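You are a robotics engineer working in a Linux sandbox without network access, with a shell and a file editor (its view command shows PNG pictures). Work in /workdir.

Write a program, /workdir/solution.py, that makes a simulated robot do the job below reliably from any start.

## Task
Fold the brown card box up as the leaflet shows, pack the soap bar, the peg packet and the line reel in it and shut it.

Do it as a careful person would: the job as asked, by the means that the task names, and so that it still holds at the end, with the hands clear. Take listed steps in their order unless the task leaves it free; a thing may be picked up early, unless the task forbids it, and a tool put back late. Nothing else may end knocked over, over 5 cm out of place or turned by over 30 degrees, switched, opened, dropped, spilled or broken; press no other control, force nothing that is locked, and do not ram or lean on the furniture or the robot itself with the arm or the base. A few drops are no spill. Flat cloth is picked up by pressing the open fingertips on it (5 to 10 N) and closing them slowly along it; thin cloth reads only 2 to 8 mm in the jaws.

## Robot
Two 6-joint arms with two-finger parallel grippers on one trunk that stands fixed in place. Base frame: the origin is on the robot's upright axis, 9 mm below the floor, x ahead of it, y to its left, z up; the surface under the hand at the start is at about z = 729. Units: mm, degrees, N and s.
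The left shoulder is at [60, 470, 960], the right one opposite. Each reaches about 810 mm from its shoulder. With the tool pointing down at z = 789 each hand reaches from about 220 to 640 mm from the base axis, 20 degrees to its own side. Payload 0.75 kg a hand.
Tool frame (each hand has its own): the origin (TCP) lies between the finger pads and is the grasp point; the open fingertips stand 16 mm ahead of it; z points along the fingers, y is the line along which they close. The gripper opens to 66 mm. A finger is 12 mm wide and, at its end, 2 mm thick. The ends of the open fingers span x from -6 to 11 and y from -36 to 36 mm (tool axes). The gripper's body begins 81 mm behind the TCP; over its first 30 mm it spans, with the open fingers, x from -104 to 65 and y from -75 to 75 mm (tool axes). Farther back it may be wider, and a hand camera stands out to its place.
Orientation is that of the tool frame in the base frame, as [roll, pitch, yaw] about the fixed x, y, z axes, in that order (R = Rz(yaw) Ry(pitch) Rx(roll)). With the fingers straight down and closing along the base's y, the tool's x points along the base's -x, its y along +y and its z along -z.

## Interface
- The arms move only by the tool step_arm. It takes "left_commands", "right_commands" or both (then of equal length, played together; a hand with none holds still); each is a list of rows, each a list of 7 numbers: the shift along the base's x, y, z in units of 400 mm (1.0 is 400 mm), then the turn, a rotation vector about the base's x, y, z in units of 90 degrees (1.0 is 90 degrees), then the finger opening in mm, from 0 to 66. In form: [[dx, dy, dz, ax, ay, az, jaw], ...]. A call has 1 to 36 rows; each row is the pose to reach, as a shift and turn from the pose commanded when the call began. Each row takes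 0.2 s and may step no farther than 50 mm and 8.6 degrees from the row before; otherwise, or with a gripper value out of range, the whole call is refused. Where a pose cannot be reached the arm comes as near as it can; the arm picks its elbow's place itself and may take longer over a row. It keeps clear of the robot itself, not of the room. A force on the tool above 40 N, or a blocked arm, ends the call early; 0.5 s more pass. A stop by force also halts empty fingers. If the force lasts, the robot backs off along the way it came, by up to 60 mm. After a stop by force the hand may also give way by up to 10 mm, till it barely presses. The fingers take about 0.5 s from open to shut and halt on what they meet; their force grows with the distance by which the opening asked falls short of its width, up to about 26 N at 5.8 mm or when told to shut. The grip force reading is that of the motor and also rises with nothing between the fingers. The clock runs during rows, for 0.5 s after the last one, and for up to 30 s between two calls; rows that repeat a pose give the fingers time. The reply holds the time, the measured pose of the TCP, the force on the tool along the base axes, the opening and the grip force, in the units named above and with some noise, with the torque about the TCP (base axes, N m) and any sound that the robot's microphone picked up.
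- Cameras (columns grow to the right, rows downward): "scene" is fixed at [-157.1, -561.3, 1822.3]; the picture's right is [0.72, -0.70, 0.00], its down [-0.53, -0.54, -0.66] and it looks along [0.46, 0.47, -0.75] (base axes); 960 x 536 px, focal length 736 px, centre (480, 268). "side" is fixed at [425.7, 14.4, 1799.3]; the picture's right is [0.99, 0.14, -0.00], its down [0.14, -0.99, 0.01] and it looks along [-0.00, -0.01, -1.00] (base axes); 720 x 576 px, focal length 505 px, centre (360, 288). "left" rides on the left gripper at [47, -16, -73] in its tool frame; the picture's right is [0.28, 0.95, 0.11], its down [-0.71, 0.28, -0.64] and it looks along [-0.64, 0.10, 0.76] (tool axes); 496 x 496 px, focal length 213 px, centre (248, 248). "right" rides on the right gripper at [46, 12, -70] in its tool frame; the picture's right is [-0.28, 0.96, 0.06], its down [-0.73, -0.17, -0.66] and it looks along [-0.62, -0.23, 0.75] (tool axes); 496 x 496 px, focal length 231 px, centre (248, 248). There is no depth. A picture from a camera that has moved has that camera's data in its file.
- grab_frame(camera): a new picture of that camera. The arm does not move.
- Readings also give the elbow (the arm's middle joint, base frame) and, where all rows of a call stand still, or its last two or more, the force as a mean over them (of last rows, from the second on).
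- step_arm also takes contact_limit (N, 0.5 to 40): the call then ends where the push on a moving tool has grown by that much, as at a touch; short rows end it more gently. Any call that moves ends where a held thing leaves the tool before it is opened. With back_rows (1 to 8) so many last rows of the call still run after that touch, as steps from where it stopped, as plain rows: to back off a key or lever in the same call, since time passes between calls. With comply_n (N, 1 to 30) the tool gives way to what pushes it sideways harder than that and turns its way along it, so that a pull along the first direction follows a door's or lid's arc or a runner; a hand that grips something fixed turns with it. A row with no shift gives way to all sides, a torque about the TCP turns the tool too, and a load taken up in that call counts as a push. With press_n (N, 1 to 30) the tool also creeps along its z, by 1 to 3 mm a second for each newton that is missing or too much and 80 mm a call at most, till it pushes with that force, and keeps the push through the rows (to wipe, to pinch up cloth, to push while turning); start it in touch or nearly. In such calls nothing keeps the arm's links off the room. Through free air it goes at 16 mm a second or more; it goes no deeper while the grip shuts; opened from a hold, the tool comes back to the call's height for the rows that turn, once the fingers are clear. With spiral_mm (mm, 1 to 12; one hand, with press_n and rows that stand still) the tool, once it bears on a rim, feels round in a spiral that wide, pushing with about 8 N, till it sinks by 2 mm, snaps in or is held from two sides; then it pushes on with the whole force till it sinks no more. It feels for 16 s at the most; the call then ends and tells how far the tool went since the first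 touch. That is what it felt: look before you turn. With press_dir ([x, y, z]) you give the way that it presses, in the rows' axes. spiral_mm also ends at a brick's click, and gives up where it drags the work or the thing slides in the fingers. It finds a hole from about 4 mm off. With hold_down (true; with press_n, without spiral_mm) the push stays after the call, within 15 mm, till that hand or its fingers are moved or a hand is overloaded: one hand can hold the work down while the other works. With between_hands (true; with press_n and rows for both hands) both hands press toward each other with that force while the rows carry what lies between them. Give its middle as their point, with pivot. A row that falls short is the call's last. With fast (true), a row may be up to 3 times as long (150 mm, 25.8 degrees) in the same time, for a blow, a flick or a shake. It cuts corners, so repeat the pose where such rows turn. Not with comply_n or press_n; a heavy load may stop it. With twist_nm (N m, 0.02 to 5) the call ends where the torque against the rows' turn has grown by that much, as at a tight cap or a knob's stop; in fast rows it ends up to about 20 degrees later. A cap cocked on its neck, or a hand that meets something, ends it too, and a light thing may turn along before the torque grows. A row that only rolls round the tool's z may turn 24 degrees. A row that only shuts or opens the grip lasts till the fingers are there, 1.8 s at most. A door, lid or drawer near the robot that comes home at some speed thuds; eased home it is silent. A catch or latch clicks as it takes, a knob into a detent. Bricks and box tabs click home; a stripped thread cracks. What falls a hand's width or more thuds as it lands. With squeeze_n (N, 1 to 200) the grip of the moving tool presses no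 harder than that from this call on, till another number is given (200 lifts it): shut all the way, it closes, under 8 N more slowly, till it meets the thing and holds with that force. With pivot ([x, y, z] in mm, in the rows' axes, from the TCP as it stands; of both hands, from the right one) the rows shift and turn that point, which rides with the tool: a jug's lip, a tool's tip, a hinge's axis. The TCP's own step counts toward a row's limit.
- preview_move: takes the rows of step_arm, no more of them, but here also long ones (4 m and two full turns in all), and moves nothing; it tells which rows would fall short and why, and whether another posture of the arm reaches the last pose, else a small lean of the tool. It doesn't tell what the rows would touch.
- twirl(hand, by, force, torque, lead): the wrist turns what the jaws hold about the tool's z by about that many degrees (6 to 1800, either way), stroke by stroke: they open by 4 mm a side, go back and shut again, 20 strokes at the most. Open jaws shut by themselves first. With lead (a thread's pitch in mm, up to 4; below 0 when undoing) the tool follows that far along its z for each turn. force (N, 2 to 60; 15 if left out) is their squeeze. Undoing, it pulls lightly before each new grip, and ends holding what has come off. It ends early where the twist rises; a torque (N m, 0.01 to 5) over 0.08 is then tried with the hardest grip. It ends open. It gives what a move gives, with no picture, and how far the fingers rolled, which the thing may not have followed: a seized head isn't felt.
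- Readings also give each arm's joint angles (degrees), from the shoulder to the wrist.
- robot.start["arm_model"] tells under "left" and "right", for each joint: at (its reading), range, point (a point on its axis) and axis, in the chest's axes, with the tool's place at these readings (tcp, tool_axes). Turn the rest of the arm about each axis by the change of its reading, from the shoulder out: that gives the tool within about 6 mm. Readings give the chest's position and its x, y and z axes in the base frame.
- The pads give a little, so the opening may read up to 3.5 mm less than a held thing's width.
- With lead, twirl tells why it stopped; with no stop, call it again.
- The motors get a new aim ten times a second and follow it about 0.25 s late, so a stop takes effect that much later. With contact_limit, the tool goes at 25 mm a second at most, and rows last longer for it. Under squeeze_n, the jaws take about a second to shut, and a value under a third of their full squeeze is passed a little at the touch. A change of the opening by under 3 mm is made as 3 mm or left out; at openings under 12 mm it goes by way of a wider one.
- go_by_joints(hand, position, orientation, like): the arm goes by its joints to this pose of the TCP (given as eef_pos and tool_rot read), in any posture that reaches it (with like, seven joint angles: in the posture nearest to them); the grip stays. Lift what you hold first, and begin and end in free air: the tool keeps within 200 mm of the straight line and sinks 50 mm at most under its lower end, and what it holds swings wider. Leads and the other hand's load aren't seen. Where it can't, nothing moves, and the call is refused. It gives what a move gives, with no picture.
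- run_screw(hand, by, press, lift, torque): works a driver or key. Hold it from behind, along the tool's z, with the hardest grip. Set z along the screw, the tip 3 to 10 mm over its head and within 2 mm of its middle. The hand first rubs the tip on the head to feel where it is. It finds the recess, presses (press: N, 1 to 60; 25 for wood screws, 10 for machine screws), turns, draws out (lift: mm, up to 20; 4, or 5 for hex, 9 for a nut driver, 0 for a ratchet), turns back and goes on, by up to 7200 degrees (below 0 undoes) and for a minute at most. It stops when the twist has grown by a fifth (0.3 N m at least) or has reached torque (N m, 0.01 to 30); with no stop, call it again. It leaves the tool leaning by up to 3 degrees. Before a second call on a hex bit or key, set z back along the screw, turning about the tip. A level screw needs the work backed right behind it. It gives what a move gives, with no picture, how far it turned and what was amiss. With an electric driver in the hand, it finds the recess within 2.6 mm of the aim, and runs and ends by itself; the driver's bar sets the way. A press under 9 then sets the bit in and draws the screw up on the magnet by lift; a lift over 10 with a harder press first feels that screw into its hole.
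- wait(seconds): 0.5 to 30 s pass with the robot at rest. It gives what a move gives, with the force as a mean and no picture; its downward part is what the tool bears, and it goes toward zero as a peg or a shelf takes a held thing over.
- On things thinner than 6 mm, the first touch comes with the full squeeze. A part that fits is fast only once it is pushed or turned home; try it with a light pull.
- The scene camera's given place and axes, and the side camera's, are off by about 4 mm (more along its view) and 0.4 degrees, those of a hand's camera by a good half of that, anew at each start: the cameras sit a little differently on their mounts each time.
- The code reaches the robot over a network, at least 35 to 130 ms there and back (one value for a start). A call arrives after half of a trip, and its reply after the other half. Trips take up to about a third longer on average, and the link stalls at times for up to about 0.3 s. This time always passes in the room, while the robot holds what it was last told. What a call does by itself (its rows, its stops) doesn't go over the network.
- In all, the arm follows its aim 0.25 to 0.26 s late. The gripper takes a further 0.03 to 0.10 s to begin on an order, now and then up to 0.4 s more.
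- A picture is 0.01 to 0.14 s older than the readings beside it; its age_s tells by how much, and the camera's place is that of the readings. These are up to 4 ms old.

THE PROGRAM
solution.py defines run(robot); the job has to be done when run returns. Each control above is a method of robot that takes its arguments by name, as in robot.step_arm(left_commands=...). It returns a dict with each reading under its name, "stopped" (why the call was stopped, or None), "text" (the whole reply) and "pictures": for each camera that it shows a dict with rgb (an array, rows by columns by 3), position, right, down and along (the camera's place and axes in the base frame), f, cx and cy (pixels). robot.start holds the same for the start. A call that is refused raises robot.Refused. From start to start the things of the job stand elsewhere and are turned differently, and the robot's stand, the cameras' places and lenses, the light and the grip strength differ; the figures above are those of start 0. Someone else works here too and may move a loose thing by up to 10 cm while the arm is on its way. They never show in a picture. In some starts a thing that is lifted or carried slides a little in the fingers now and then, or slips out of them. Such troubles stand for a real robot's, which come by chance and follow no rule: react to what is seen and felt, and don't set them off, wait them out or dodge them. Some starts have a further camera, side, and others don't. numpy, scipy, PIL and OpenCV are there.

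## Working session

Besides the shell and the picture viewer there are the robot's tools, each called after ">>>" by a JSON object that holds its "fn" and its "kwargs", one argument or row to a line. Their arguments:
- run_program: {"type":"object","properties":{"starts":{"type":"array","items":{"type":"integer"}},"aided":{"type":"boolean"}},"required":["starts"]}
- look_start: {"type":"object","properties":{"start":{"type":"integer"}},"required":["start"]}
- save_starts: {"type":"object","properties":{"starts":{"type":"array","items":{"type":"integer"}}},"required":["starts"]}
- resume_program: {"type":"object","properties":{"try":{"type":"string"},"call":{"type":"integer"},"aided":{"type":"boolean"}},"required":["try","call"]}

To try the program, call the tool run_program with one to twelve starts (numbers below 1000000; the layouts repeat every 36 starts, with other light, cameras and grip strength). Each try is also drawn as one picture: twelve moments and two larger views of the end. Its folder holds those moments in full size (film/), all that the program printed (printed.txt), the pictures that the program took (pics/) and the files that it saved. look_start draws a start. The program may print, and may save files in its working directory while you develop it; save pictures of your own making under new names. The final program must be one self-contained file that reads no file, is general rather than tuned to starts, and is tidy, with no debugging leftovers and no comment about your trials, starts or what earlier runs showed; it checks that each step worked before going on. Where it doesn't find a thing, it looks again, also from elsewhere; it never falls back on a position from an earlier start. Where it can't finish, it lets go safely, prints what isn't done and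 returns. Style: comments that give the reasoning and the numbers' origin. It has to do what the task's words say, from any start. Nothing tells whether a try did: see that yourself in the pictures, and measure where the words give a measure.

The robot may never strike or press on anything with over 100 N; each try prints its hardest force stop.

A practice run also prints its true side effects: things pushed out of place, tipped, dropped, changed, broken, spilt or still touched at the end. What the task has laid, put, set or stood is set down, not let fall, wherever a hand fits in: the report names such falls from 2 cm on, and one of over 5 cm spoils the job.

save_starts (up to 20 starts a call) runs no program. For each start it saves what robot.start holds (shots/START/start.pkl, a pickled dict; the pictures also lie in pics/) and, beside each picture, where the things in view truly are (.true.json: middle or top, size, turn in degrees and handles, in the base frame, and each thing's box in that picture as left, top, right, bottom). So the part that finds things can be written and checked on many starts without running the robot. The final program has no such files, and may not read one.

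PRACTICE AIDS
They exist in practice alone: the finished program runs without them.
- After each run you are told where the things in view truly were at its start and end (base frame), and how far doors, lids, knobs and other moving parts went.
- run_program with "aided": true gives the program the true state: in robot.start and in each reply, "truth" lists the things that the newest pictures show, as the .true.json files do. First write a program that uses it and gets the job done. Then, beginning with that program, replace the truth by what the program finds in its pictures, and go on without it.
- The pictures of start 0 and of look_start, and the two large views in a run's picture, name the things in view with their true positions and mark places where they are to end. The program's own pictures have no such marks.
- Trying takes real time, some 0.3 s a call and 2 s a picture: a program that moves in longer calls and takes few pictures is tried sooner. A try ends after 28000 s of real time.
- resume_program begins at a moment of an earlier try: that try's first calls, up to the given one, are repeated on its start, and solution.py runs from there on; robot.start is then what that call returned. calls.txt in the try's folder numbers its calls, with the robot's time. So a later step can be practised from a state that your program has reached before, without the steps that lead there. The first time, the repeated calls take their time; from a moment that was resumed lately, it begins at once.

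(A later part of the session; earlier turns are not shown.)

```bash
cd /workdir; cat src/f_job.py
```

```text
# ---------------------------------------------------------------- the job

TILTS = (0, -10, 10, -18, 18, -25, 25)
PLACES = {"soap bar": (-33, -22), "peg packet": (0, 46), "line reel": (48, -22)}
DOWN = np.diag([-1.0, 1, -1])


class Folder:
    def __init__(self, robot):
        self.robot = robot
        self.hands = Hands(robot)
        self.eyes = Eyes(robot, self.hands.arms)
        self.arm = self.hands.left
        self.box, self.angles = None, {}

    def upright(self, point, roll=0):
        """The hand pointing down at a point, rolled from the arm's own heading."""
        return pose(point, turn(Z, heading(point - self.arm.shoulder) + roll) @ DOWN)

    def park(self, arm):
        self.arm = arm
        self.hands.travel(arm.hand, (self.upright(arm.shoulder + [270, 0, 0]), 66), 940)
        self.arm = self.hands.left

    def vantage(self, roll, rng):
        """A leaning pose of the hand, with about this roll, from which its camera sees much of the blank."""
        rim = self.rim()
        for _ in range(600):
            at = apply(self.box, rng.uniform([-200, -330, 60], [150, 200, 150]))
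            lean = turn(Y, rng.uniform(-40, 35)) @ turn(X, rng.uniform(-35, 35))
            goal = pose(at, turn(Z, heading(at - self.arm.shoulder)) @ lean @ turn(Z, roll) @ DOWN)
            hull = apply(goal, HULL)
            if self.eyes.shows(self.arm.hand, goal, rim).sum() > 140 and 210 < hull[:, 0].min() and hull[:, 0].max() < 545 and self.arm.strain([(goal, 66)], self.box[2, 3] + 40) < 3:
                return goal, 66

    def survey(self):
        """Find the blank, and learn the errors of both arms and all cameras from pictures of it."""
        eyes, rng = self.eyes, np.random.default_rng(0)
        views = list(eyes.first.values())
        self.box, clear = search(views, 721, {})
        for arm, other, rolls in ((self.hands.right, self.hands.left, np.linspace(-130, 130, 8)), (self.hands.left, self.hands.right, np.linspace(130, -130, 10))):
            self.park(other)
            self.arm = arm
            views += [eyes.view(camera) for camera in eyes.fixed]
            for roll in rolls:
                self.box, trust = eyes.calibrate(views, self.box)
                goal = self.vantage(roll, rng)
                if goal:
                    self.hands.travel(arm.hand, goal, self.box[2, 3] + 140)
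                    views.append(eyes.view(arm.hand))
        self.box, trust = eyes.calibrate(views, self.box, True)
        for view in views:
            view.place = eyes.place(view)
        self.room, self.inland = chart(views, self.box)
        self.dump("survey", views)
        self.note(round(clear, 1), len(views), np.sort(trust)[:4], np.sort([v.support for v in views])[:3], self.hands.left.error, self.hands.right.error)

    def overlook(self, name, aside):
        """Hold the open hand over a crease, a little to one side, so that the camera sees the flap move sideways."""
        parent, point, axis, _ = CUT[name]
        at = apply(self.box @ frames(self.angles)[parent], [*point, 0] + aside * np.cross(Z, axis))
        at = np.array([np.clip(at[0], 250, 520), at[1], max(self.box[2, 3] + 150, self.rim()[:, 2].max() + 45)])
        out = (at - self.arm.shoulder) * [1, 1, 0]
        beyond = max(0, np.linalg.norm(out) - 530)
        roll = 0 if beyond > 20 else wrap(heading(self.arm.true()[:3, 1]) - 90 - heading(out))
        self.hands.travel(self.arm.hand, (self.upright(at - beyond * unit(out), np.clip(roll, -160, 160)), 66), 0)
        return self.eyes.view(self.arm.hand)

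    def look(self, *worked):
        for _ in range(3):
            before = self.box
            views = [self.overlook(worked[0] if worked else "base", aside) for aside in (-60, 60)]
            self.see(views + [self.eyes.view(camera) for camera in self.eyes.fixed], worked)
            if self.support > 0.5 and self.amiss(before) < 60:
                return
        raise Failed("the box is not to be seen")

    def see(self, views, worked):
        found = [track(views, self.box, self.angles, worked)]
        if found[0][2] < 0.58:
            box = search(views, self.box[2, 3], self.angles, branch(worked))[0]
            found.append(track(views, box, self.angles, worked))
        self.box, self.angles, self.support = max(found, key=lambda state: state[2])

    def angle(self, name):
        return self.angles.get(name, 0)

    def raised(self, name):
        return self.angle(name) + (0.88 * self.angle("inner") if name == "top" else 0)

    def move(self, goals, pace=10, touching=False, rest=1, **options):
        options.setdefault('squeeze_n', 200)
        return self.hands.move(pace, () if touching else HANDS, rest, options, **{self.arm.hand: goals})

    def rim(self):
        t = panel_poses(self.box, self.angles)[EDGE_PANEL]
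        return np.einsum("nij,nj->ni", t[:, :3, :3], EDGE_PLACE) + t[:, :3, 3]

    def travel(self, goal):
        shift, spin = gap(self.arm.true(), goal[0])
        near = np.linalg.norm(shift[:2]) < 25 and np.linalg.norm(spin) < 0.6
        return self.hands.travel(self.arm.hand, goal, 0 if near else self.rim()[:, 2].max() + 45)

    def strain(self, goals):
        rim = self.rim()
        p = np.concatenate([apply(inverse(goal), rim) for goal, _ in goals])[:, None]
        room = np.maximum(BLOCKS[..., 0] - p, p - BLOCKS[..., 1]).max(2).min()
        if self.arm.hand == "left":
            hull = np.concatenate([apply(goal, HULL) for goal, _ in goals])
            foot = hull - (hull[:, 2:] - self.box[2, 3]) * 0.3 * X
            room = min(room, self.room[cells(foot[foot[:, 1] > 150])].min(initial=50) / 3)
        return self.arm.strain(goals, self.box[2, 3]) + 3 * max(0, 5 - room)

    def tips(self, c):
        """Inner and outer fingertip in the plane across a crease: (outward, up)."""
        return apply(inverse(c.frame) @ self.arm.true(), [[c.corner, s * c.flip * self.arm.opening / 2, 16] for s in (-1, 1)])[:, 1:]

    def crease(self, name, path, along=0.0, tilts=TILTS):
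        """The way to hold the hand at a crease that makes path(crease) easiest for the arm."""
        best = None
        for tilt in tilts:
            for flip in (1, -1):
                c = Crease(self.box, self.angles, name, along, tilt, flip)
                goals = path(c)
                cost = self.strain(goals) + abs(tilt) / 5 + abs(self.arm.posture(goals[0][0])[0] - self.arm.q).max() / 200
                if best is None or cost < best[0]:
                    best = cost, c, tilt, flip
        if best[0] < 12 or tilts is TILTS:
            self.note("crease", name, round(best[0], 1), best[2:])
        best[1].cost = best[0]
        return best[1]

    def amiss(self, target, box=None):
        """How far the blank's ends lie from where they should."""
        ends = [[0, -150, 0], [0, 250, 0]]
        return np.linalg.norm(apply(target, ends) - apply(self.box if box is None else box, ends), axis=1).max()

    def drag(self, target, within=16):
        """Slide the blank under a fingertip; it trails like a sledge, so the place of the finger steers it."""
        def outcome(point):
            step, yaw = (apply(target, point) - apply(self.box, point)) / 10, heading(self.box[:3, 0])
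            for _ in range(10):
                lever = turn(Z, yaw) @ (point - [0, 55, 0])
                yaw += np.degrees(np.cross(lever, step)[2] / (lever @ lever + 150 ** 2))
            return pose(apply(target, point), turn(Z, yaw)) @ pose(-point)

        def stroke(point):
            down = self.upright(apply(self.box, point))
            return [(down, 0), (outcome(point) @ inverse(self.box) @ down, 0)]

        for _ in range(6):
            if self.amiss(target) < within:
                return
            points = [np.array([u, v, 17.0]) for u in (-60, 0, 60) for v in (-60, 0, 55, 115, 190, 270)]
            down, there = stroke(min(points, key=lambda p: self.amiss(target, outcome(p)) + 5 * self.arm.strain(stroke(p), self.box[2, 3])))
            self.travel(lifted(down, 8))
            self.move(down, 4, True)
            self.arm.push = -6 * Z
            self.move([down, there], 15, True)
            self.arm.push = 0 * Z
            self.move(lifted(there, 30), 15)
            self.box = there[0] @ inverse(down[0]) @ self.box
            self.look()

    def settle(self, goal, within=0.8):
        """Repeat a move in free air until the friction's leftover is small."""
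        for _ in range(3):
            if np.linalg.norm(apply(self.arm.true(), TIP) - apply(goal[0], TIP)) < within:
                break
            self.move(goal)

    def pin(self, down, aside=0 * Z, force=17):
        self.travel((pose(aside + 5 * Z) @ down[0], down[1]))
        self.settle(lifted(down, 4))
        self.move(down, 4, True, 0)
        self.arm.push = -force * Z
        self.move([down, down], 4, True, 0)

    def slope(self, c):
        inner, outer = self.tips(c)
        return heading(outer - inner)

    def bite(self, c, inset, width):
        """Take the edge of a flat flap, with the outer fingertip right on the table."""
        card, span = self.tips(c)[0, 1], inset + width - 1.5
        self.move([c.pinned(inset, -1.5, span)] * 2 + [c.pinned(inset, -5, span, up=2)], 20, True, 0)
        level = np.degrees((self.tips(c)[1, 1] - card) / span)
        lean = level + 0.5
        self.move([c.pinned(inset, lean, span)] * 2, 20, True, 0)
        self.move([c.pinned(inset, lean, span, width + 0.5)] * 2, 20, True, 0, squeeze_n=8)
        held = self.arm.opening
        for _ in range(8):
            if self.arm.opening < held - 1.5:
                break
            lean -= np.clip(self.slope(c) - level, 0.25, 0.6)
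            self.move([c.pinned(inset, lean, span, width + 0.5)], 20, True, 0, squeeze_n=8)
        self.note("bite", *np.round([level, lean, self.slope(c), held, self.arm.opening], 1))

    def peel(self, name, width, along=0.0, hold=5):
        """Lift a flap by its edge."""
        begin = max(0, self.raised(name))
        flat = begin < 5
        edge = polar(width, begin, CARD / 2)
        inset = min(11 if flat else 15, 63.5 - edge[0])
        for top in (48, 42, 36, 28, 20):
            c = self.crease(name, lambda c: [c.pinned(inset, lean, inset + edge[0] - 8) for lean in np.linspace(0, top, 7)], along, (0,) if flat else TILTS)
            if c.cost < 12:
                break
        self.pin(c.pinned(inset, -1.5, min(66, inset + edge[0] + 5 + begin / 4)), 9 * (name == "front") * c.frame[:3, 1])
        span = inset + edge[0] - 1.5
        if flat:
            self.bite(c, inset, edge[0])
        else:
            self.move([c.pinned(inset, -2, span + 1)], 20, True, 0)
            self.move([c.pinned(inset, -2, span, span - 10)] * 3, 20, True, 0, squeeze_n=8)
        self.feel(c)
        left, high = self.arm.opening + 1 - edge[0], 0 if flat else edge[1] + 1
        course = []
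        for rise in np.r_[np.arange(1.5, 24, 1.5), np.arange(24, 90, 4)] if flat else np.arange(3, 90, 4):
            line = polar(width, begin * (not flat) + rise, CARD / 2) + [left, -CARD / 2]
            span = np.sqrt(line @ line - high ** 2)
            lean = heading(line) - heading([span, high])
            if lean < top and (left > 0.5 and begin + rise < 86 or not course):
                course.append((lean, span - 1))
        self.move([c.pinned(inset, lean, span, min(width - 1.5, span - 5)) for lean, span in course], 20, True, 0, squeeze_n=9)
        self.robot.wait(seconds=hold)
        self.feel(c, name)
        back = course[:-8:-1] if self.arm.grip > 2 else course[-1:]
        self.move([c.pinned(inset, *step) for step in back], 20, True, 0, squeeze_n=9)
        self.arm.push = 0 * Z
        lean, span = back[-1]
        aside = -6 if name == "front" else 4
        self.move([c.pinned(inset, lean, span, up=6)] * 3 + [c.pinned(inset, lean, 66, up=6)] * 2 + [c.pinned(4, lean, 66, up=5), c.pinned(4, 0, 66, up=5), c.pinned(aside, 0, 66, up=25)], 15, squeeze_n=9)
        self.look(name)

    def lift(self, name, width, along=0.0):
        for _ in range(10):
            if self.raised(name) > 38:
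                return
            self.peel(name, width, along)
        raise Failed("not raised")

    def fold(self, name, width, most, enough, along=0.0, hold=8):
        self.lift(name, width, along)
        for _ in range(4):
            if self.raised(name) > enough:
                return
            self.lay(name, width, most, along, hold)

    def lay(self, name, width, most, along=0.0, hold=0):
        """Pin behind a half raised flap; shut and roll the jaws so that the outer finger lays it over."""
        begin = self.raised(name)
        edge = polar(width, begin, CARD / 2)
        inset = min(60 - max(edge[0], 2), 52)

        def course(top):
            steep = min(most, 90 + top)
            for angle in np.linspace(begin, most, 16):
                lean = top * np.clip((angle - 65) / (steep - 70), 0, 1)
                if angle <= steep:
                    yield angle, lean, (polar(width, angle, CARD / 2) + [inset, -CARD / 2]) @ polar(1, lean)
                else:
                    line = polar(polar(inset, top)[1] * (1.03 - (angle - steep) / 250), angle, CARD / 2) + [inset, -CARD / 2]
                    yield angle, heading(line), np.linalg.norm(line)

        top = min(45, width + 45 - inset)
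        while True:
            c = self.crease(name, lambda c: [c.pinned(inset, lean, o) for _, lean, o in list(course(top))[::2]], along)
            if c.cost < 12 or top < 20:
                break
            top -= 6
        steps = list(course(top))
        self.note(np.round([inset, top, *steps[-1]]))
        self.pin(c.pinned(inset, 0, min(66, steps[0][2] + 10)))
        self.move([c.pinned(inset, lean, o) for _, lean, o in steps], 20, True, 1, squeeze_n=22)
        if hold:
            self.robot.wait(seconds=hold)
        self.feel(c, name)
        back = [step for step in steps[::-2] if step[0] > 0.5 * most]
        self.arm.push = -12 * Z
        self.move([c.pinned(inset, lean, o) for _, lean, o in back] + [c.pinned(inset, back[-1][1], 66)], 20, True, 0)
        self.arm.push = 0 * Z
        self.move([c.hand([-inset, 8], back[-1][1], 66, -1), c.hand([-min(inset, 28), 25], 0, 66, -1)], 15)
        self.look(*[n for n in branch([name]) if n == name or n[0] == "ear"])

    def ear(self, s, e, top=146, tip=5):
        name = ("ear", s, e)
        stands = self.angles["side", s]
        corner = apply(self.box, [s * HALF_U, e * EAR_V, 0])

        def held(way, side, angle, jaw=0, out=0, load=0):
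            flip, tilt = way
            r = turn(Z, s * e * tilt) @ np.array([np.cross(flip * Z, -s * X), flip * Z, -s * X]).T
            tipped = about(corner, self.box[:3, 0], e * tip * np.interp(load, [0, 12, 130], [0, 0.6, 1]))
            at = [s * (146 - 22 + out), e * (EAR_V + 30 - tilt / 6), 0]
            return tipped @ self.box @ frames({("side", s): side, name: angle})[name] @ pose(at - r @ TIP, r), jaw
< truncated lines 297-398 >
    def hold_down(self, point):
        """Press the shut left hand on the card."""
        at = apply(self.box, [*point, 17])
        down = (pose(at, turn(Z, heading(at - self.arm.shoulder)) @ np.diag([-1.0, 1, -1])), 0)
        self.travel(lifted(down, 8))
        self.move(down, 4, True)
        self.arm.push = -12 * Z
        self.move([down, down], 4, True)
        return down

    def seat(self, arm, c, lean, meanwhile=None):
        """Press on the front wall's top with shut fingers, which drives the tabs down."""
        away, working, self.arm = c.hand([-4 - 2 * lean, 90], lean, 0), self.arm, arm
        self.travel(away)
        self.settle(c.hand([-5, 64], lean, 0))
        self.move(c.hand([-5, 54], lean, 0), 3, True, 0)
        arm.push = -7 * Z
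        self.move([c.hand([-5, 52.5], lean, 0)] * 3, 3, True)
        self.feel(c, "front")
        self.arm = working
        if meanwhile:
            meanwhile()
        arm.push = 0 * Z
        self.hands.move(15, **{arm.hand: [c.hand([-5, 66], lean, 0), away]})

    def tuck(self):
        """Push the front wall upright, roll its inner half over the ears and squeeze the two together; tell whether it locked."""
        down = self.hold_down((20, 105))
        self.arm = self.hands.right
        self.look("front")
        front, self.hands.clicks = self.angle("front"), 0

        def straddle(up):
            jaw = np.clip(self.arm.opening + 6, 18, 32)
            self.move([astride(c, jaw, up)] * 2, 5)
            self.settle(astride(c, jaw, up), 1.5)

        def squeeze():
            for force in (200, 6, 3):
                self.move([astride(c, 0, 8, 0)] * 9, 5, True, squeeze_n=force)
                self.feel(c, "front")

        c = min((self.crease("front", lambda c: [erecting(c, front), erecting(c, 88)] + rolling(c)[1::2] + [astride(c, 32)], along) for along in (-30, -45, -60)), key=lambda c: max(c.cost, 5))
        if front < 80:
            self.travel(lifted(erecting(c, front, 30), 35))
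            self.settle(erecting(c, front, 6), 1.5)
            for wall in [*np.linspace(front + 8, 88, 4), 88, 88, 88]:
                self.move(erecting(c, wall), 6, True, 0)
                if self.arm.insist(7) < 1.5 and wall == 88:
                    break
            self.feel(c, "front")
            for goal in rolling(c):
                self.move(goal, 4, True, 0)
                self.arm.insist(12)
            self.feel(c, "front")
            self.arm.load = 0 * Z
        else:
            self.travel(astride(c, 32, 65))
        for _ in range(6):
            if not 12 < self.arm.opening < 36:
                break
            straddle(3)
            self.move([astride(c, 0, lean=lean) for lean in [2] * 6 + [0, -2, -4, -6] + [-8] * 8], 5, True)
            self.feel(c, "front")
        self.hands.left.push = 0 * Z
        self.hands.move(left=[lifted(down, 30), pose([0, 150, 150]) @ down[0]])
        flat = self.arm.opening < 20
        for attempt in range(4 * flat):
            if self.hands.clicks < 2:
                straddle(7)
                if attempt and not self.hands.clicks:
                    self.seat(self.hands.left, Crease(self.box, {}, "front", 82, -22, -1), 48, squeeze)
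                else:
                    squeeze()
        self.move([(self.arm.true(), 66)] * 3 + [astride(c, 66, 75, 0)])
        if self.hands.clicks:
            self.seat(self.arm, c, -10)
            self.angles.update({"front": 90, "top": 86, "inner": 93, **{name: 90 for s in (-1, 1) for name in (("side", s), ("ear", s, -1))}})
        self.park(self.arm)
        self.look(*["front", "top"] * (not self.hands.clicks))
        return self.hands.clicks > 0

    def shift(self, target, walls=(("side", -1), ("side", 1)), nudge=0):
        """Take the blank by a wall and slide it to a pose."""
        def held(c, a, f=0, jaw=0, r=29):
            t, jaw = c.hand(polar(r, a), a - 90, 0, 0, jaw)
            return blend(self.box, target, f) @ inverse(self.box) @ t, jaw

        def cost(way):
            c = Crease(self.box, self.angles, *way)
            return max(self.strain([held(c, 90)]), self.arm.strain([held(c, 90, f) for f in (0, 0.5, 1)] + [held(c, 90, 1, r=70)], self.box[2, 3])) + abs(way[1]) / 20 + abs(way[2]) / 10

        way = min([(wall, along, tilt, flip) for wall in walls for along in (0, -45, 45) for tilt in (0, -20, 20) for flip in (1, -1)], key=cost)
        self.note(way, cost(way))
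        c, stands = Crease(self.box, self.angles, *way), self.angle(way[0])
        self.travel(held(c, stands, 0, 40, 60))
        self.move([held(c, stands, 0, 40)] + [held(c, stands, f) for f in (0, 0, 0, 0.25, 0.5, 0.75, 1)] + [held(c, 90 + nudge, 1)] * 3
                  + [held(c, 90, 1, 30)] * 2 + [held(c, 90, 1, 30, 70)], 12)
        self.box = target
        self.look()

    def back_wall(self, s):
        """Take the box by a side and tip it over its back crease while the table holds the lid."""
        hinge = apply(self.box, [0, HALF_V, 0])

        def held(way, tipped, jaw=0, back=0):
            t = Crease(self.box, self.angles, ("side", s), 25, *way).hand([0, 15], 0, 0)[0] @ pose(-back * Z)
            return pose(min(tipped / 5, 3) * Z) @ about(hinge, self.box[:3, 0], -tipped) @ t, jaw

        def cost(way):
            return max(self.strain([held(way, 0)]), self.arm.strain([held(way, a) for a in range(0, 91, 15)], self.box[2, 3]))

        way = min([(s * tilt, flip) for tilt in (25, 35, 15, 45) for flip in (1, -1)], key=cost)
        self.note(s, way, cost(way), held(way, 0)[0][:3, 2])
        self.travel(held(way, 0, 40, 60))
        self.move([held(way, 0, 40)] + [held(way, 0)] * 5 + [held(way, a) for a in np.linspace(0, 90, 20)], 20, True)
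        self.robot.wait(seconds=8)
        self.feel(None, "back")
        if self.arm.opening > 0.8:
            self.move([held(way, a) for a in np.linspace(90, 0, 14)] + [held(way, 0, 30)] * 3 + [held(way, 0, 30, 70)], 15)
        self.look("back")

    def use(self, arm):
        """Work with this arm from now on; the other one gets out of its way."""
        if arm is not self.arm:
            self.park(self.arm)
            self.arm = arm

    def resting(self, thing):
        """A thing's pose let down on what lies under it: the box's floor, the tray or the table."""
        boxed = abs(apply(inverse(self.box), thing[:3, 3])[:2]).max() < HALF_V
        height = CARD / 2 if boxed else 2.6 if self.room[cells(thing[:3, 3])] < 0 else -CARD / 2
        return pose([*thing[:2, 3], self.box[2, 3] + height], thing[:3, :3])

    def seek(self, name):
        """Look for a thing with the fixed cameras, then with the hands' cameras from several places."""
        self.park(self.arm)
        stations = [("right", 390, -170), ("right", 470, -130), ("right", 300, -250), ("left", 300, 90), ("left", *self.box[:2, 3])]
        found = []
        for camera, *point in [[camera] for camera in self.eyes.fixed] + stations:
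            if point:
                self.use(self.hands.arms[camera])
                self.travel((self.upright(np.array([*point, 950])), 66))
            found.append(locate(self.eyes.view(camera), name, [450, -70, self.box[2, 3] + TALL], 400))
            self.found(name, camera, found[-1])
            if found[-1][0] > 1.6:
                break
        return self.resting(max(found, key=lambda option: option[0])[1])

    def halfway(self):
        """A free place on the table that both hands reach."""
        points = np.mgrid[290:421:5, -60:121:5, 0:1].reshape(3, -1).T + (self.box[2, 3] - CARD / 2) * Z
        near = np.linalg.norm(points[:, None, :2] - self.rim()[:, :2], axis=2).min(1)
        room = np.min([self.room[cells(points)], self.inland[cells(points)] + 10, near - 20], 0)
        far = np.max([np.linalg.norm(points - arm.shoulder, axis=1) for arm in self.hands.arms.values()], 0)
        return points[np.argmin(far + 4 * np.maximum(0, 65 - room) + abs(points[:, 0] - 310))]

    def carriage(self, name, thing):
        """The easiest way to take a thing: the arm, the hand's pose on the thing, and where it goes (its slot, else halfway)."""
        slot, halfway = self.box @ pose([*PLACES[name], CARD / 2]), self.halfway()
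        holds = []
        for tilt, skew, spin in np.ndindex(9, 3, 12):
            tilt, skew, spin = 9 * tilt - 36, 7 * skew - 7, 30 * spin
            if name == "line reel" or spin % 180 == 0:
                r = turn(Z, spin) @ turn(Y, tilt) @ turn(X, skew) @ DOWN
                holds.append((abs(tilt) / 7 + abs(skew) / 2, spin, pose((12 + abs(tilt) / 20 + abs(skew) / 2.5) * Z - r @ (TIP - 8 * Z), r)))
        best, working = (np.inf,), self.arm
        for cost, spin, hold in sorted(holds, key=lambda option: option[0]):
            take = thing @ hold
            for self.arm in self.hands.arms.values():
                if cost < best[0] and np.linalg.norm(apply(take, -200 * Z) - self.arm.shoulder) < 600:
                    swing = heading(halfway - self.arm.shoulder) - heading(thing[:3, 3] - self.arm.shoulder)
                    targets = [(0, slot @ pose(r=turn(Z, a - spin))) for a in (0, 180)]
                    targets += [(8, pose(halfway, turn(Z, swing + a) @ thing[:3, :3])) for a in (0, -50, 50)]
                    for detour, target in targets:
                        if cost + detour < best[0] and np.linalg.norm(apply(target @ hold, -200 * Z) - self.arm.shoulder) < 600:
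                            path = [(pose(up * Z) @ blend(take, target @ hold, f), 0) for f, up in ((0, 0), (0, 60), (0.3, 60), (0.7, 60), (1, 60), (1, 0))]
                            total = cost + detour + self.strain(path) + np.linalg.norm(gap(thing, target)[1]) / 3
                            best = min(best, (total, self.arm, hold, target), key=lambda option: option[0])
        self.arm = working
        if best[0] > 100:
            raise Failed(f"the {name} lies out of reach")
        self.note("carry", name, round(best[0], 1), best[1].hand, best[2][:3, 2].round(2), best[3][:2, 3])
        return best[1:]

    def carry(self, take, put, width, rise):
        """Pick a thing up and set it down; tell whether it came along."""
        wide = min(66, width + 11)
        self.move(lifted((take, wide), 26))
        self.settle(lifted((take, wide), 26))
        self.move(lifted((take, wide), 8), 6, True)
        held = self.arm.true()[2, 3] < take[2, 3] + 12
        if held:
            self.move([(take, wide)] * 2, 6, True, 0)
            self.move([(take, 0)] * 7, 6, True, squeeze_n=10)
            self.hands.carrying = True
            for goal, pace in ((lifted((take, 0), rise), 10), (lifted((put, 0), rise), 20), ((put, 0), 8)):
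                self.feel()
                held = held and self.arm.opening > width - 10 and not self.move(goal, pace, squeeze_n=10)
            self.hands.carrying = False
        here = self.arm.true(), min(66, self.arm.opening + 10) if held else wide
        self.move([here] * 3 + [lifted(here, 60)], 15)
        return held

    def stow(self, name, thing=None):
        """Bring a thing to its slot in the box, with a close look before each grasp; tell where it lies."""
        for _ in range(10):
            thing = self.seek(name) if thing is None else thing
            arm, hold, _ = self.carriage(name, thing)
            self.use(arm)
            self.travel((thing @ hold @ pose(-75 * Z), 66))
            fit, top, width = locate(self.eyes.view(arm.hand), name, thing[:3, 3] + TALL * Z, 110)
            self.found(name, arm.hand, (fit, top, width))
            moved, thing = np.linalg.norm((top - thing)[:2, 3]) > 20, self.resting(top)
            off = inverse(self.box @ pose([*PLACES[name], 0])) @ thing
            if fit < 0.9:
                thing = None
            elif abs(off[:2, 3]).max() < 8 and (name == "line reel" or abs(off[1, 0]) < 0.2):
                return thing
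            elif not moved:
                arm, hold, target = self.carriage(name, thing)
                self.use(arm)
                self.travel((thing @ hold @ pose(-75 * Z), 66))
                clear = all(apply(inverse(self.box), t[:3, 3])[1] < -HALF_V for t in (thing, target))
                thing = target if self.carry(thing @ hold, target @ hold, width, 38 if clear else 64) else thing
        raise Failed(f"the {name} is not packed")

    def pack(self):
        packed = {name: self.stow(name) for name in GOODS}
        self.look()
        for name, thing in packed.items():
            self.stow(name, thing)

    def close(self):
        """The left hand pushes the lid over; the right one first stops the box from sliding, then tucks the flap in."""
        left, right, begin = self.hands.left, self.hands.right, self.angle("back")
        self.arm = right
        front = self.crease("front", lambda c: [guarding(c)] + [horn(c, *step[1:]) for step in HORN[::2]])
        self.arm = left
        back = self.crease("back", lambda c: swinging(c, begin)[::3])
        self.travel(swinging(back, begin)[0])
        self.arm = right
        self.travel(guarding(front, 15))
        self.settle(guarding(front), 1.5)
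        self.arm = left
        self.move(swinging(back, begin)[1:-3], 15, True, 0)
        self.spy("up", front)
        for goal in swinging(back, begin)[-3:] + [pushing(back, 90, 62, 60)]:
            self.move(goal, 10, True, 0)
            left.insist(6)
        self.spy("over", front)
        self.hands.move(10, right=[horn(front, 30, 45, -35), horn(front, 30, 62, -25)])
        for lid, *finger in HORN:
            self.hands.move(6, (), 0, left=pushing(back, 90, lid, 60), right=horn(front, *finger))
            left.insist(10)
            right.insist(5)
            self.spy("horn", front)
        right.load = 0 * Z
        self.hands.move(20, right=[horn(front, 10, 70, -45), horn(front, 90, 130, -30)])
        self.spy("out", front)
        for lid in (87, 90, 90):
            self.move(pushing(back, 90, lid, 60), 5, True, 0)
            left.insist(12)
        self.robot.wait(seconds=8)
        self.spy("pressed", front)
        left.load = 0 * Z
        self.move([pushing(back, 90, 60, 60), pushing(back, 90, 30, 80, 30), pushing(back, 60, 20, 200, 30)], 15)
        self.park(right)
        self.spy("free", front)

    def shut(self):
        def strain(box):
            fronts = [Crease(box, {}, "front", 0, tilt, -1) for tilt in (0, 18)]
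            backs = [Crease(box, {}, "back", 0, tilt, flip) for tilt in (0, -18) for flip in (1, -1)]
            return (min(self.hands.right.strain([guarding(c), horn(c, *HORN[3][1:])], box[2, 3]) for c in fronts)
                    + min(self.hands.left.strain(swinging(c, self.angle("back"))[::4], box[2, 3]) for c in backs))

        self.shift(self.beside_tray(strain))
        self.close()
        self.angles.update(back=90, lid=90, flap=88)
        views = [self.overlook("base", aside) for aside in (-110, -10)]
        self.dump("end", views)
        self.note("lid", lid_slope(views, self.box))
```

```bash
cd /workdir; sed -n 280,400p src/f_job.py
```

```text
        self.arm.push = -12 * Z
        self.move([c.pinned(inset, lean, o) for _, lean, o in back] + [c.pinned(inset, back[-1][1], 66)], 20, True, 0)
        self.arm.push = 0 * Z
        self.move([c.hand([-inset, 8], back[-1][1], 66, -1), c.hand([-min(inset, 28), 25], 0, 66, -1)], 15)
        self.look(*[n for n in branch([name]) if n == name or n[0] == "ear"])

    def ear(self, s, e, top=146, tip=5):
        name = ("ear", s, e)
        stands = self.angles["side", s]
        corner = apply(self.box, [s * HALF_U, e * EAR_V, 0])

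        def held(way, side, angle, jaw=0, out=0, load=0):
            flip, tilt = way
            r = turn(Z, s * e * tilt) @ np.array([np.cross(flip * Z, -s * X), flip * Z, -s * X]).T
            tipped = about(corner, self.box[:3, 0], e * tip * np.interp(load, [0, 12, 130], [0, 0.6, 1]))
            at = [s * (146 - 22 + out), e * (EAR_V + 30 - tilt / 6), 0]
            return tipped @ self.box @ frames({("side", s): side, name: angle})[name] @ pose(at - r @ TIP, r), jaw

        def above(way, angle, jaw):
            return lifted((pose(held(way, stands, angle, jaw, 22)[0][:3, 3], held(way, 86, angle, jaw)[0][:3, :3]), jaw), 16)

        now, side = self.angles.get(name, 0), 82
        cost = lambda way: self.strain([above(way, now, 40)] + [held(way, side, a) for a in np.linspace(now, top, 8)]) + abs(way[1]) / 10
        way = min([(flip, tilt) for flip in (1, -1) for tilt in (0, 15, 30)], key=cost)
        self.note(name, way, cost(way))
        self.travel(above(way, now, 40))
        self.move([held(way, stands, now, 40)], 10)
        self.move([held(way, stands, now)] * 3 + [held(way, side, a, load=a - now) for a in np.linspace(now, top, 22)], 20, True)
        self.robot.wait(seconds=6)
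        self.feel(None, name)
        rest = 0.6 * top + 2
        self.move([held(way, side, a, load=4 * (a - rest - 8)) for a in np.linspace(top, rest, 10)] + [held(way, 97, rest)] * 2 + [held(way, 97, rest, 20)] * 2 + [lifted(above(way, rest, 20), 12)], 20)
        self.look(name)

    def lack(self, box, rim, keep, foot):
        """By how much the box at a pose would come too near the other things, or miss the table under a point."""
        return max(0, keep - self.room[cells(apply(box, rim))].min()) + max(0, 15 - self.inland[cells(apply(box, [*foot, 0]))])

    def spot(self, x, y, yaw=0, keep=30, foot=(0, 0), v=0):
        """The clear pose nearest to the one that puts the point v of the box's middle line at (x, y)."""
        rim = apply(inverse(self.box), self.rim()[::3])

        def placed(option):
            return pose([x + option[0], y + option[1], self.box[2, 3]], turn(Z, yaw + option[2])) @ pose(-v * Y)

        best = min(np.mgrid[0:41:10, -40:161:10, -9:16:3].reshape(3, -1).T, key=lambda option: abs(option) @ [1 / 5, 1 / 12, 1 / 2] + self.lack(placed(option), rim, keep, foot))
        self.note("spot", best + [x, y, yaw], round(self.lack(placed(best), rim, keep, foot), 1))
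        return placed(best)

    def beside_tray(self, strain):
        """The clear pose at which the right arm works best at the front wall; strain(box) rates the work."""
        rim = apply(inverse(self.box), self.rim())
        rim = rim[rim[:, 2] < 16]

        def nearest(x, yaw):
            return min((pose([x, y, self.box[2, 3]], turn(Z, yaw)) for y in range(90, 260, 4)), key=lambda box: self.lack(box, rim, 11, (-45, 90)) + box[1, 3] / 20)

        def cost(box):
            return strain(box) + self.lack(box, rim, 11, (-45, 90)) + abs(heading(box[:3, 0]) - 5) / 10 + abs(box[0, 3] - 345) / 20

        best = min((nearest(x, yaw) for x in range(315, 376, 15) for yaw in range(-5, 36, 5)), key=cost)
        self.note("beside", best[:2, 3], round(heading(best[:3, 0])), round(cost(best)))
        return best

    def sides(self):
        for s in (-1, 1):
            name = ("side", s)
            place = self.spot(390 - 8 * s, 230, 12, foot=(-152, 0))
            if s < 0:
                self.drag(place, 14)
            elif self.amiss(place) > 20:
                self.shift(place, [("side", -1)])
            self.lift(name, WALL)
            for most in (135, 154, 158, 162):
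                if self.angle(name) < 86.5:
                    self.lay(name, WALL, most, hold=3 if most < 140 else 8)

    def ears(self):
        place = self.spot(400, 320, keep=45)
        for e in (1, -1):
            for s in (1, -1):
                for _ in range(3):
                    if self.angle(("ear", s, e)) < 76:
                        if self.amiss(place) > 30:
                            self.shift(place)
                        self.ear(s, e)

    def front(self):
        def strain(box):
            ways = [Crease(box, {}, "front", -45, tilt, -1) for tilt in (0, 18)]
            return min(self.hands.right.strain([erecting(c, 50)] + rolling(c)[1::3] + [astride(c, 32)], box[2, 3]) for c in ways)

        self.shift(self.spot(380, 310))
        self.fold("top", 56.5, 146, 79)
        for _ in range(3):
            if self.angle("front") < 80:
                for _ in range(6):
                    if self.angle("front") < 36:
                        self.peel("front", 52.5, hold=8)
                if self.angle("front") < 28:
                    raise Failed("the front wall does not rise")
                self.shift(self.box, [("side", 1)], 3)
                self.shift(self.box, [("side", -1)], 3)
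                self.shift(self.beside_tray(strain))
            if self.tuck():
                return
        raise Failed("the front wall's tabs do not click home")

    def lid(self):
        for x, name, *fold in ((402, ("wing", -1), 42.9, 165, 93, 15), (365, ("wing", 1), 42.9, 165, 93, 15), (380, "flap", 42.4, 118, 58)):
            place = self.spot(x, 450, v=224)
            if self.amiss(place) > 20:
                self.shift(place)
            self.fold(name, *fold)
        for s in (1, -1, 1, -1):
            if self.angle("back") < 18:
                self.back_wall(s)
        if self.angle("back") < 14:
            raise Failed("the back wall does not rise")

    def hold_down(self, point):
```

```bash
cd /workdir; cat src/a_base.py src/b_arm.py src/e_fold.py
```

```text
import re

import cv2
import numpy as np
from scipy import ndimage
from scipy.spatial.transform import Rotation

HANDS = ("left", "right")
X, Y, Z = np.eye(3)


class Failed(Exception):
    """A step could not be done; the text says which."""


# ---------------------------------------------------------------- poses

def unit(v):
    v = np.asarray(v, float)
    return v / np.linalg.norm(v, axis=-1, keepdims=True)


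def rot(v):
    """Rotation matrix of a rotation vector (radians)."""
    a = float(np.sqrt(v[0] ** 2 + v[1] ** 2 + v[2] ** 2))
    if a < 1e-12:
        return np.eye(3)
    x, y, z = v[0] / a, v[1] / a, v[2] / a
    k = np.array([[0, -z, y], [z, 0, -x], [-y, x, 0]])
    return np.eye(3) + np.sin(a) * k + (1 - np.cos(a)) * k @ k


def turn(axis, degrees):
    return rot(np.asarray(axis, float) * np.radians(degrees))


def rotvec(r):
    v = 0.5 * np.array([r[2, 1] - r[1, 2], r[0, 2] - r[2, 0], r[1, 0] - r[0, 1]])
    sin, cos = np.sqrt(v @ v), (r[0, 0] + r[1, 1] + r[2, 2] - 1) / 2
    if cos < -0.99:
        return Rotation.from_matrix(r[:3, :3]).as_rotvec()
    return v * (np.arctan2(sin, cos) / sin if sin > 1e-12 else 1)


def pose(p=(0, 0, 0), r=None):
    t = np.eye(4)
    t[:3, 3] = p
    if r is not None:
        t[:3, :3] = r
    return t


def inverse(t):
    return pose(-t[:3, :3].T @ t[:3, 3], t[:3, :3].T)


def apply(t, points):
    return np.asarray(points, float) @ t[:3, :3].T + t[:3, 3]


def about(point, axis, degrees):
    """The motion that turns things about a line."""
    r = turn(axis, degrees)
    return pose(point - r @ point, r)


def gap(a, b):
    """Shift and rotation vector that lead from pose a to pose b."""
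    return b[:3, 3] - a[:3, 3], rotvec(b[:3, :3] @ a[:3, :3].T)


def blend(a, b, f):
    shift, spin = gap(a, b)
    return pose(a[:3, 3] + f * shift, rot(f * spin) @ a[:3, :3])


def heading(v):
    return np.degrees(np.arctan2(v[1], v[0]))


def wrap(degrees, period=360):
    return (degrees + period / 2) % period - period / 2


# ---------------------------------------------------------------- arms

TIP = np.array([3.5, 0, 16])
JOINTS = [0, 1, 3, 4, 5, 6]     # the third of the seven readings is a dummy
BAND = np.array([0.15, 0.65, 0.33, 0.15, 0.17, 0.2])
STICK = np.array([0.08, 0.25, 0.2, 0.3, 0.3, 0.3])
SAG = np.array([0.16, 0.16, 0.1, 0.47, 0.56, 1.16])


class Arm:
    def __init__(self, start, hand):
        self.hand = hand
        model = start["arm_model"][hand]
        chest = pose(start["chest position"], np.array(start["chest axes"]).T)
        self.at = np.array(model["at"])[JOINTS]
        self.limits = np.array(model["range"])[JOINTS].T + [[3], [-3]]
        self.points = apply(chest, np.array(model["point"])[JOINTS])
        self.axes = unit(np.array(model["axis"])[JOINTS] @ chest[:3, :3].T)
        u, _, v = np.linalg.svd(np.array(model["tool_axes"]).T)
        self.tool = chest @ pose(model["tcp"], u @ v)
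        self.shoulder = self.points[1]
        self.error = np.zeros(6)
        self.jaw = 66.0
        self.push, self.load = np.zeros(3), np.zeros(3)
        self.read(start)
        self.lead = 0.18 * SAG * self.loads(self.q)
        self.command = self.order(self.q, self.lead)
        self.aim = self.q.copy()

    def chain(self, q):
        t, axes, points = np.eye(4), [], []
        for axis, point, angle in zip(self.axes, self.points, q - self.at):
            t = t @ about(point, axis, angle)
            axes.append(t[:3, :3] @ axis)
            points.append(t[:3, :3] @ point + t[:3, 3])
        return t @ self.tool, np.array(axes), np.array(points)

    def solve(self, goal, q):
        q = np.array(q, float)
        for _ in range(40):
            t, axes, points = self.chain(q)
            shift, spin = gap(t, goal)
            miss = np.r_[shift, 200 * spin]
            if miss @ miss < 1e-3:
                break
            jac = np.c_[np.cross(axes, t[:3, 3] - points), 200 * axes].T
            step = np.degrees(np.linalg.solve(jac.T @ jac + 25 * np.eye(6), jac.T @ miss))
            q = np.clip(q + step * min(1, 20 / abs(step).max()), *self.limits)
        return q, np.sqrt(miss @ miss)

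    def read(self, reply):
        h = self.hand
        self.reading = pose(reply[h + "_eef_pos"], Rotation.from_euler("xyz", reply[h + "_tool_rot"], degrees=True).as_matrix())
        self.q = np.array(reply[h + "_joint angles"])[JOINTS]
        t, axes, points = self.chain(self.q)
        shift, spin = gap(t, self.reading)
        jac = np.c_[np.cross(axes, t[:3, 3] - points), 60 * axes].T
        self.q += np.degrees(np.linalg.solve(jac.T @ jac + 3600 * np.eye(6), jac.T @ np.r_[shift, 60 * spin]))
        self.opening, self.grip = reply[h + "_finger_gap"], reply[h + "_grasp_force"]
        self.force = np.array(reply.get(h + "_mean force", reply[h + "_force"]))

    def loads(self, q):
        """Gravity's moment about each joint, in N m, for rough link weights."""
        t, axes, points = self.chain(q)
        out = np.zeros(6)
        for place, newtons, joints in ((points[2], 8, 2), (points[4], 5, 3), (apply(t, [-10, 0, -110]), 8, 6)):
            arm = place - points[:joints]
            out[:joints] += newtons * (arm[:, 0] * axes[:joints, 1] - arm[:, 1] * axes[:joints, 0]) / 1000
        return out

    def true(self, q=None):
        q = self.q if q is None else q
        return self.chain(q + self.error)[0]

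    def joints_for(self, goal, q):
        real, miss = self.solve(goal, q + self.error)
        return real - self.error, miss

    def posture(self, goal):
        """Joint angles for a pose, with the wrist bent downward."""
        waist = self.axes[0, 2] * heading(goal[:3, 3] - 180 * goal[:3, 2] - self.shoulder)
        q = np.array([waist, 30, 90, 0, 55, 0.0])
        q[5] = np.clip(np.degrees(gap(self.chain(q)[0], goal)[1] @ self.chain(q)[1][5]), -165, 165)
        return self.joints_for(goal, q)

    def strain(self, goals, floor):
        """How awkward a run of poses is: near the joints' limits, a straight wrist or the deck."""
        q, _ = self.posture(goals[0][0])
        worst = 0
        for goal, _ in goals:
            q, miss = self.joints_for(goal, q)
            hull = apply(self.chain(q)[0], HULL)
            room = min(np.maximum(hull[:, 0] - DECK_X, hull[:, 2] - DECK_Z).min(), apply(goal, HULL)[:, 2].min() - floor - 10)
            margin = np.minimum(q - self.limits[0], self.limits[1] - q).min()
            worst = max(worst, 100 * (miss > 1) + max(0, 12 - margin) + max(0, 30 - abs(q[4])) + 5 * max(0, 5 - room))
        return worst

    def order(self, q, lead):
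        t, axes, points = self.chain(q)
        levers = np.cross(axes, apply(t, TIP) - points) / 1000
        lead = np.where(lead * (levers @ self.push) < -0.2, 0, lead)
        return self.chain(q + lead + SAG * (1.45 * levers @ (self.push + self.load) - self.loads(q)))[0]

    def insist(self, most):
        """Add to the push most of the force that the fingertip's lag tells of; tell the lag."""
        t, axes, points = self.chain(self.q)
        levers = np.cross(axes, apply(t, TIP) - points)
        give = levers.T @ (np.radians(1.45 * SAG)[:, None] * levers) / 1000
        lag = apply(self.chain(self.aim)[0], TIP) - apply(t, TIP)
        self.load = self.load + 0.7 * np.linalg.solve(give + 0.2 * np.eye(3), lag)
        self.load *= min(1, most / (np.linalg.norm(self.load) + 1e-9))
        self.aim = self.q.copy()
        return np.linalg.norm(lag)

    def band(self, q):
        band = BAND.copy()
        band[1] += 0.07 * abs(self.loads(q)[1])
        return band


class Hands:
    def __init__(self, robot):
        self.robot = robot
        self.arms = {h: Arm(robot.start, h) for h in HANDS}
        self.left, self.right = self.arms["left"], self.arms["right"]
        self.reply, self.clicks, self.carrying = robot.start, 0, False

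    def route(self, arm, goals, pace):
        """Joint angles and jaw openings, row by row, through a list of (pose, opening)."""
        q, jaw, rows = arm.aim, arm.jaw, []
        here = arm.true(q)
        for goal in goals:
            goal, opening = goal if isinstance(goal, tuple) else (goal, jaw)
            shift, spin = gap(here, goal)
            n = int(max(1, np.ceil(np.linalg.norm(shift) / pace - 0.05), np.ceil(np.degrees(np.linalg.norm(spin)) / min(7, 1.5 + pace / 3))))
            for i in range(1, n + 1):
                q, miss = arm.joints_for(blend(here, goal, i / n), q)
                if miss > 3 and i == n:
                    raise Failed(f"the {arm.hand} arm does not reach {goal[:3, 3].round()} {q.round()}")
                rows.append((q, jaw + (opening - jaw) * i / n))
            here, jaw = goal, opening
        return rows

    def move(self, pace=30, free=HANDS, rest=1, options=None, **goals):
        routes = {h: self.route(self.arms[h], g if isinstance(g, list) else [g], pace) for h, g in goals.items()}
        return self.play(routes, free, rest, options)

    def travel(self, hand, goal, height):
        """Rise to a height, swing over by the joints and come down on the goal."""
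        arm = self.arms[hand]
        here, (there, jaw) = arm.true(arm.aim), goal
        height = max(height, min(there[2, 3], here[2, 3] + 80))
        over = [pose(max(0, height - t[2, 3]) * Z) @ t for t in (here, there)]
        end, miss = arm.posture(there)
        if miss > 3:
            raise Failed(f"the {hand} arm does not reach {there[:3, 3].round()}")
        up, down = [arm.aim], [end]
        for path, low, high in ((up, here, over[0]), (down, there, over[1])):
            for f in np.linspace(0, 1, int((high[2, 3] - low[2, 3]) / 32) + 2)[1:]:
                path.append(arm.joints_for(blend(low, high, f), path[-1])[0])
        first, last = up[-1], down.pop()
        n = int(max(abs(last - first).max() / 7.5, np.linalg.norm(gap(*over)[0]) / 40)) + 1
        rows = [(q, arm.jaw) for q in up[1:]] + [(q, jaw) for q in [*np.linspace(first, last, n + 1)[1:], *down[::-1]]]
        return self.play({hand: rows})

    def play(self, routes, free=HANDS, rest=1, options=None):
        n = max(len(r) for r in routes.values())
        state = {h: (self.arms[h].aim, self.arms[h].lead, self.arms[h].jaw) for h in routes}
        plan = {h: [] for h in routes}
        for i in range(n):
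            new, pause = {}, False
            for h, route in routes.items():
                arm = self.arms[h]
                q0, lead0, _ = state[h]
                q, jaw = route[min(i, len(route) - 1)]
                band = arm.band(q)
                lead = np.clip(lead0 + 20 * (q - q0), -band, band)
                pause |= abs(lead - lead0)[1] > 1.0 and not arm.push.any()
                new[h] = (q, lead, jaw)
            for h in routes:
                q, lead, jaw = new[h]
                if pause:
                    plan[h].append((self.arms[h].order(state[h][0], lead), state[h][2]))
                plan[h].append((self.arms[h].order(q, lead), jaw))
            state = new
        still = {h: (arm.command, arm.jaw) for h, arm in self.arms.items() if arm.push.any() or arm.load.any()}
        steps = [{**still, **dict(zip(plan, step))} for step in zip(*plan.values())]
        steps += steps[-1:] * rest
        for _ in range(20):
            done = self.send(steps, options or {})
            slipped = "left the tool" in (self.reply["stopped"] or "") and not self.carrying
            ramp = [{h: (blend(self.arms[h].command, t, f), jaw) for h, (t, jaw) in steps[done - 1].items()} for f in (0.25, 0.5, 0.75, 1)]
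            steps = ramp * slipped + steps[done:]
            if not steps or self.reply["stopped"] and not slipped:
                break
        for h, arm in self.arms.items():
            arm.read(self.reply)
            if h in routes:
                arm.aim, arm.lead = state[h][:2]
                if self.reply["stopped"]:
                    arm.aim, arm.lead = arm.q.copy(), np.zeros(6)
                elif h in free:
                    band = arm.band(arm.q) + STICK
                    arm.lead = np.clip(arm.aim + arm.lead - arm.q, -band, band)
                    arm.aim = arm.q.copy()
                    arm.command = arm.order(arm.aim, arm.lead)
        return self.reply["stopped"]


    def send(self, steps, options):
        """Play as many of the steps as one call holds; tell how many are done."""
        last = {h: self.arms[h].command for h in steps[0]}
        rows = []
        for i, step in enumerate(steps):
            gaps = [gap(last[h], t) for h, (t, _) in step.items()]
            parts = int(max(max(np.linalg.norm(s) / 49, np.degrees(np.linalg.norm(w)) / 8.4) for s, w in gaps)) + 1
            if rows and (len(rows) + parts > 36 or any(np.linalg.norm(gap(self.arms[h].command, t)[1]) > 2.8 for h, (t, _) in step.items())):
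                break
            rows += [(i, {h: (blend(last[h], t, (k + 1) / parts), jaw) for h, (t, jaw) in step.items()}) for k in range(parts)]
            last = {h: t for h, (t, _) in step.items()}
        call = dict(options)
        for h in last:
            arm = self.arms[h]
            call[h + "_commands"] = [[*map(float, np.concatenate(gap(arm.command, row[h][0])) / np.repeat([400, np.pi / 2], 3)), float(row[h][1])] for _, row in rows]
            arm.command, arm.jaw = rows[-1][1][h]
        self.reply = self.robot.step_arm(**call)
        self.clicks += self.reply["text"].count("click")
        if "short" in self.reply["text"] or self.reply["stopped"]:
            log("   MOVE", self.reply["t"], (self.reply["stopped"] or "")[11:75], re.findall(r"\(row.*short.*", self.reply["text"])[:1], len(rows), *[self.arms[h].command[:3, 3].round() for h in last])
        if not self.reply["stopped"]:
            return rows[-1][0] + 1
        number = re.search(r"row (\d+)", self.reply["stopped"])
        done, row = rows[min(len(rows), int(number[1])) - 1 if number else -1]
        for h, arm in self.arms.items():
            arm.read(self.reply)
            arm.command, arm.jaw = arm.reading, row[h][1] if h in row else arm.jaw
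            try:
                self.robot.go_by_joints(hand=h, position=self.reply[h + "_eef_pos"], orientation=self.reply[h + "_tool_rot"], like=self.reply[h + "_joint angles"])
            except self.robot.Refused as why:
                log("   MOVE refused", h, why)
        return done + 1

# ---------------------------------------------------------------- hand poses at a crease

DECK_X, DECK_Z = 186, 842
BLOCKS = np.array([[[-15, 15], [-75, 75], [-100, -75]], [[-115, -35], [-30, 30], [-145, -93]], [[30, 67], [-25, 25], [-97, -73]], [[-35, 35], [-35, 35], [-170, -100]]], float)
HULL = np.array([[x, y, z] for xs, ys, zs in BLOCKS for x in xs for y in ys for z in zs])


def polar(r, degrees, off=0.0):
    """A point r along a flap that stands at this angle and off to its outer side: (outward, up) from the crease."""
    a = np.radians(degrees)
    return np.array([r * np.cos(a) + off * np.sin(a), r * np.sin(a) - off * np.cos(a)])


class Plane:
    """Hand poses in an upright plane."""

    def __init__(self, origin, out, flip=1, tilt=0.0, up=Z):
        self.frame = pose(origin, np.array([np.cross(out, up), out, up]).T)
        self.rest = turn(Y, tilt) @ np.diag([-flip, flip, -1.0])
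        self.flip = flip
        self.corner = 3.7 - 4.7 * np.clip(self.rest[2, 0] * 20, -1, 1)

    def hand(self, point, lean, opening, tip=0, jaw=None):
        """The outer (1) or inner (-1) fingertip, or their middle, at a point; the hand leans inward."""
        r = turn(X, lean) @ self.rest
        t = self.frame @ pose([0, *point] - r @ [self.corner, tip * self.flip * opening / 2, 16], r)
        return t, float(np.clip(opening if jaw is None else jaw, 0, 66))

    def pinned(self, inset, lean, opening, jaw=None, up=0):
        """The inner fingertip on the card; as the hand leans, the tip rolls onto its 2 mm thick back."""
        return self.hand([-inset, 1 + up + 2.5 * np.sin(np.radians(max(0, lean)))], lean, opening, -1, jaw)


def erecting(c, wall, away=0):
    """The outer fingertip against the front wall, the inner one over the inner wall."""
    return c.hand(polar(np.interp(wall, [72, 88], [47, 39]), wall, CARD / 2) + [away, 0], -40, 66, 1)


def rolling(c):
    """The outer fingertip keeps the front wall upright while the inner one turns the inner wall down."""
    goals = []
    for slope, r, lean in ((160, 32, -34), (175, 32, -26), (188, 34, -19), (200, 37, -13), (212, 41, -8), (224, 44, -4), (236, 46, -1), (246, 48, 1)):
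        inner = polar(r, slope, CARD / 2) + [-6, 50.5]
        goals.append(c.hand(inner, lean, (1.5 - inner[0]) / np.cos(np.radians(lean)), -1))
    return goals


def astride(c, jaw, up=3, lean=2):
    return c.hand([-6 - (jaw < 40) * jaw / 5, up], lean, 0, 0, jaw)


def pushing(c, back, lid=0, along=150, away=0):
    """The shut fingers behind the lid: first with their backs on its far end, then with their tips on its face."""
    if back + lid < 68:
        return c.hand(polar(220, back, CARD / 2) - polar(18, 68, -2) + [away, 0], -45, 0)
    return c.hand(polar(WALL, back) + polar(along, back + lid, CARD / 2 + 2) + [away, 0], -45 + lid / 4, 0)


def swinging(c, begin):
    course = [(a,) for a in np.linspace(begin - 8, 80, 8)] + [(90, 5, 130), (92, 20, 100), (92, 38, 80), (91, 54, 66)]
    return [pushing(c, begin - 10, away=40)] + [pushing(c, *step) for step in course]


def guarding(c, away=0):
    return c.hand([4 + away, 30 + away], -45, 0)


HORN = [(62, 10, 62, -25), (64, -2, 62, -25), (66, -10, 61, -25), (66, -16, 60, -25), (72, -17, 58, -32), (78, -15, 57, -40), (83, -9, 57, -45)]


def horn(c, out, up, lean):
    return c.hand([out, up], lean, 0)


def Crease(box, angles, name, along=0.0, tilt=0.0, flip=1):
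    """The plane across a crease."""
    parent, point, axis, _ = CUT[name]
    t = box @ frames(angles)[parent]
    return Plane(apply(t, np.array([*point, 0]) + along * abs(axis)), t[:3, :3] @ np.cross(Z, axis), flip, tilt, t[:3, 2])


def lifted(goal, by):
    return pose(by * Z) @ goal[0], goal[1]
```

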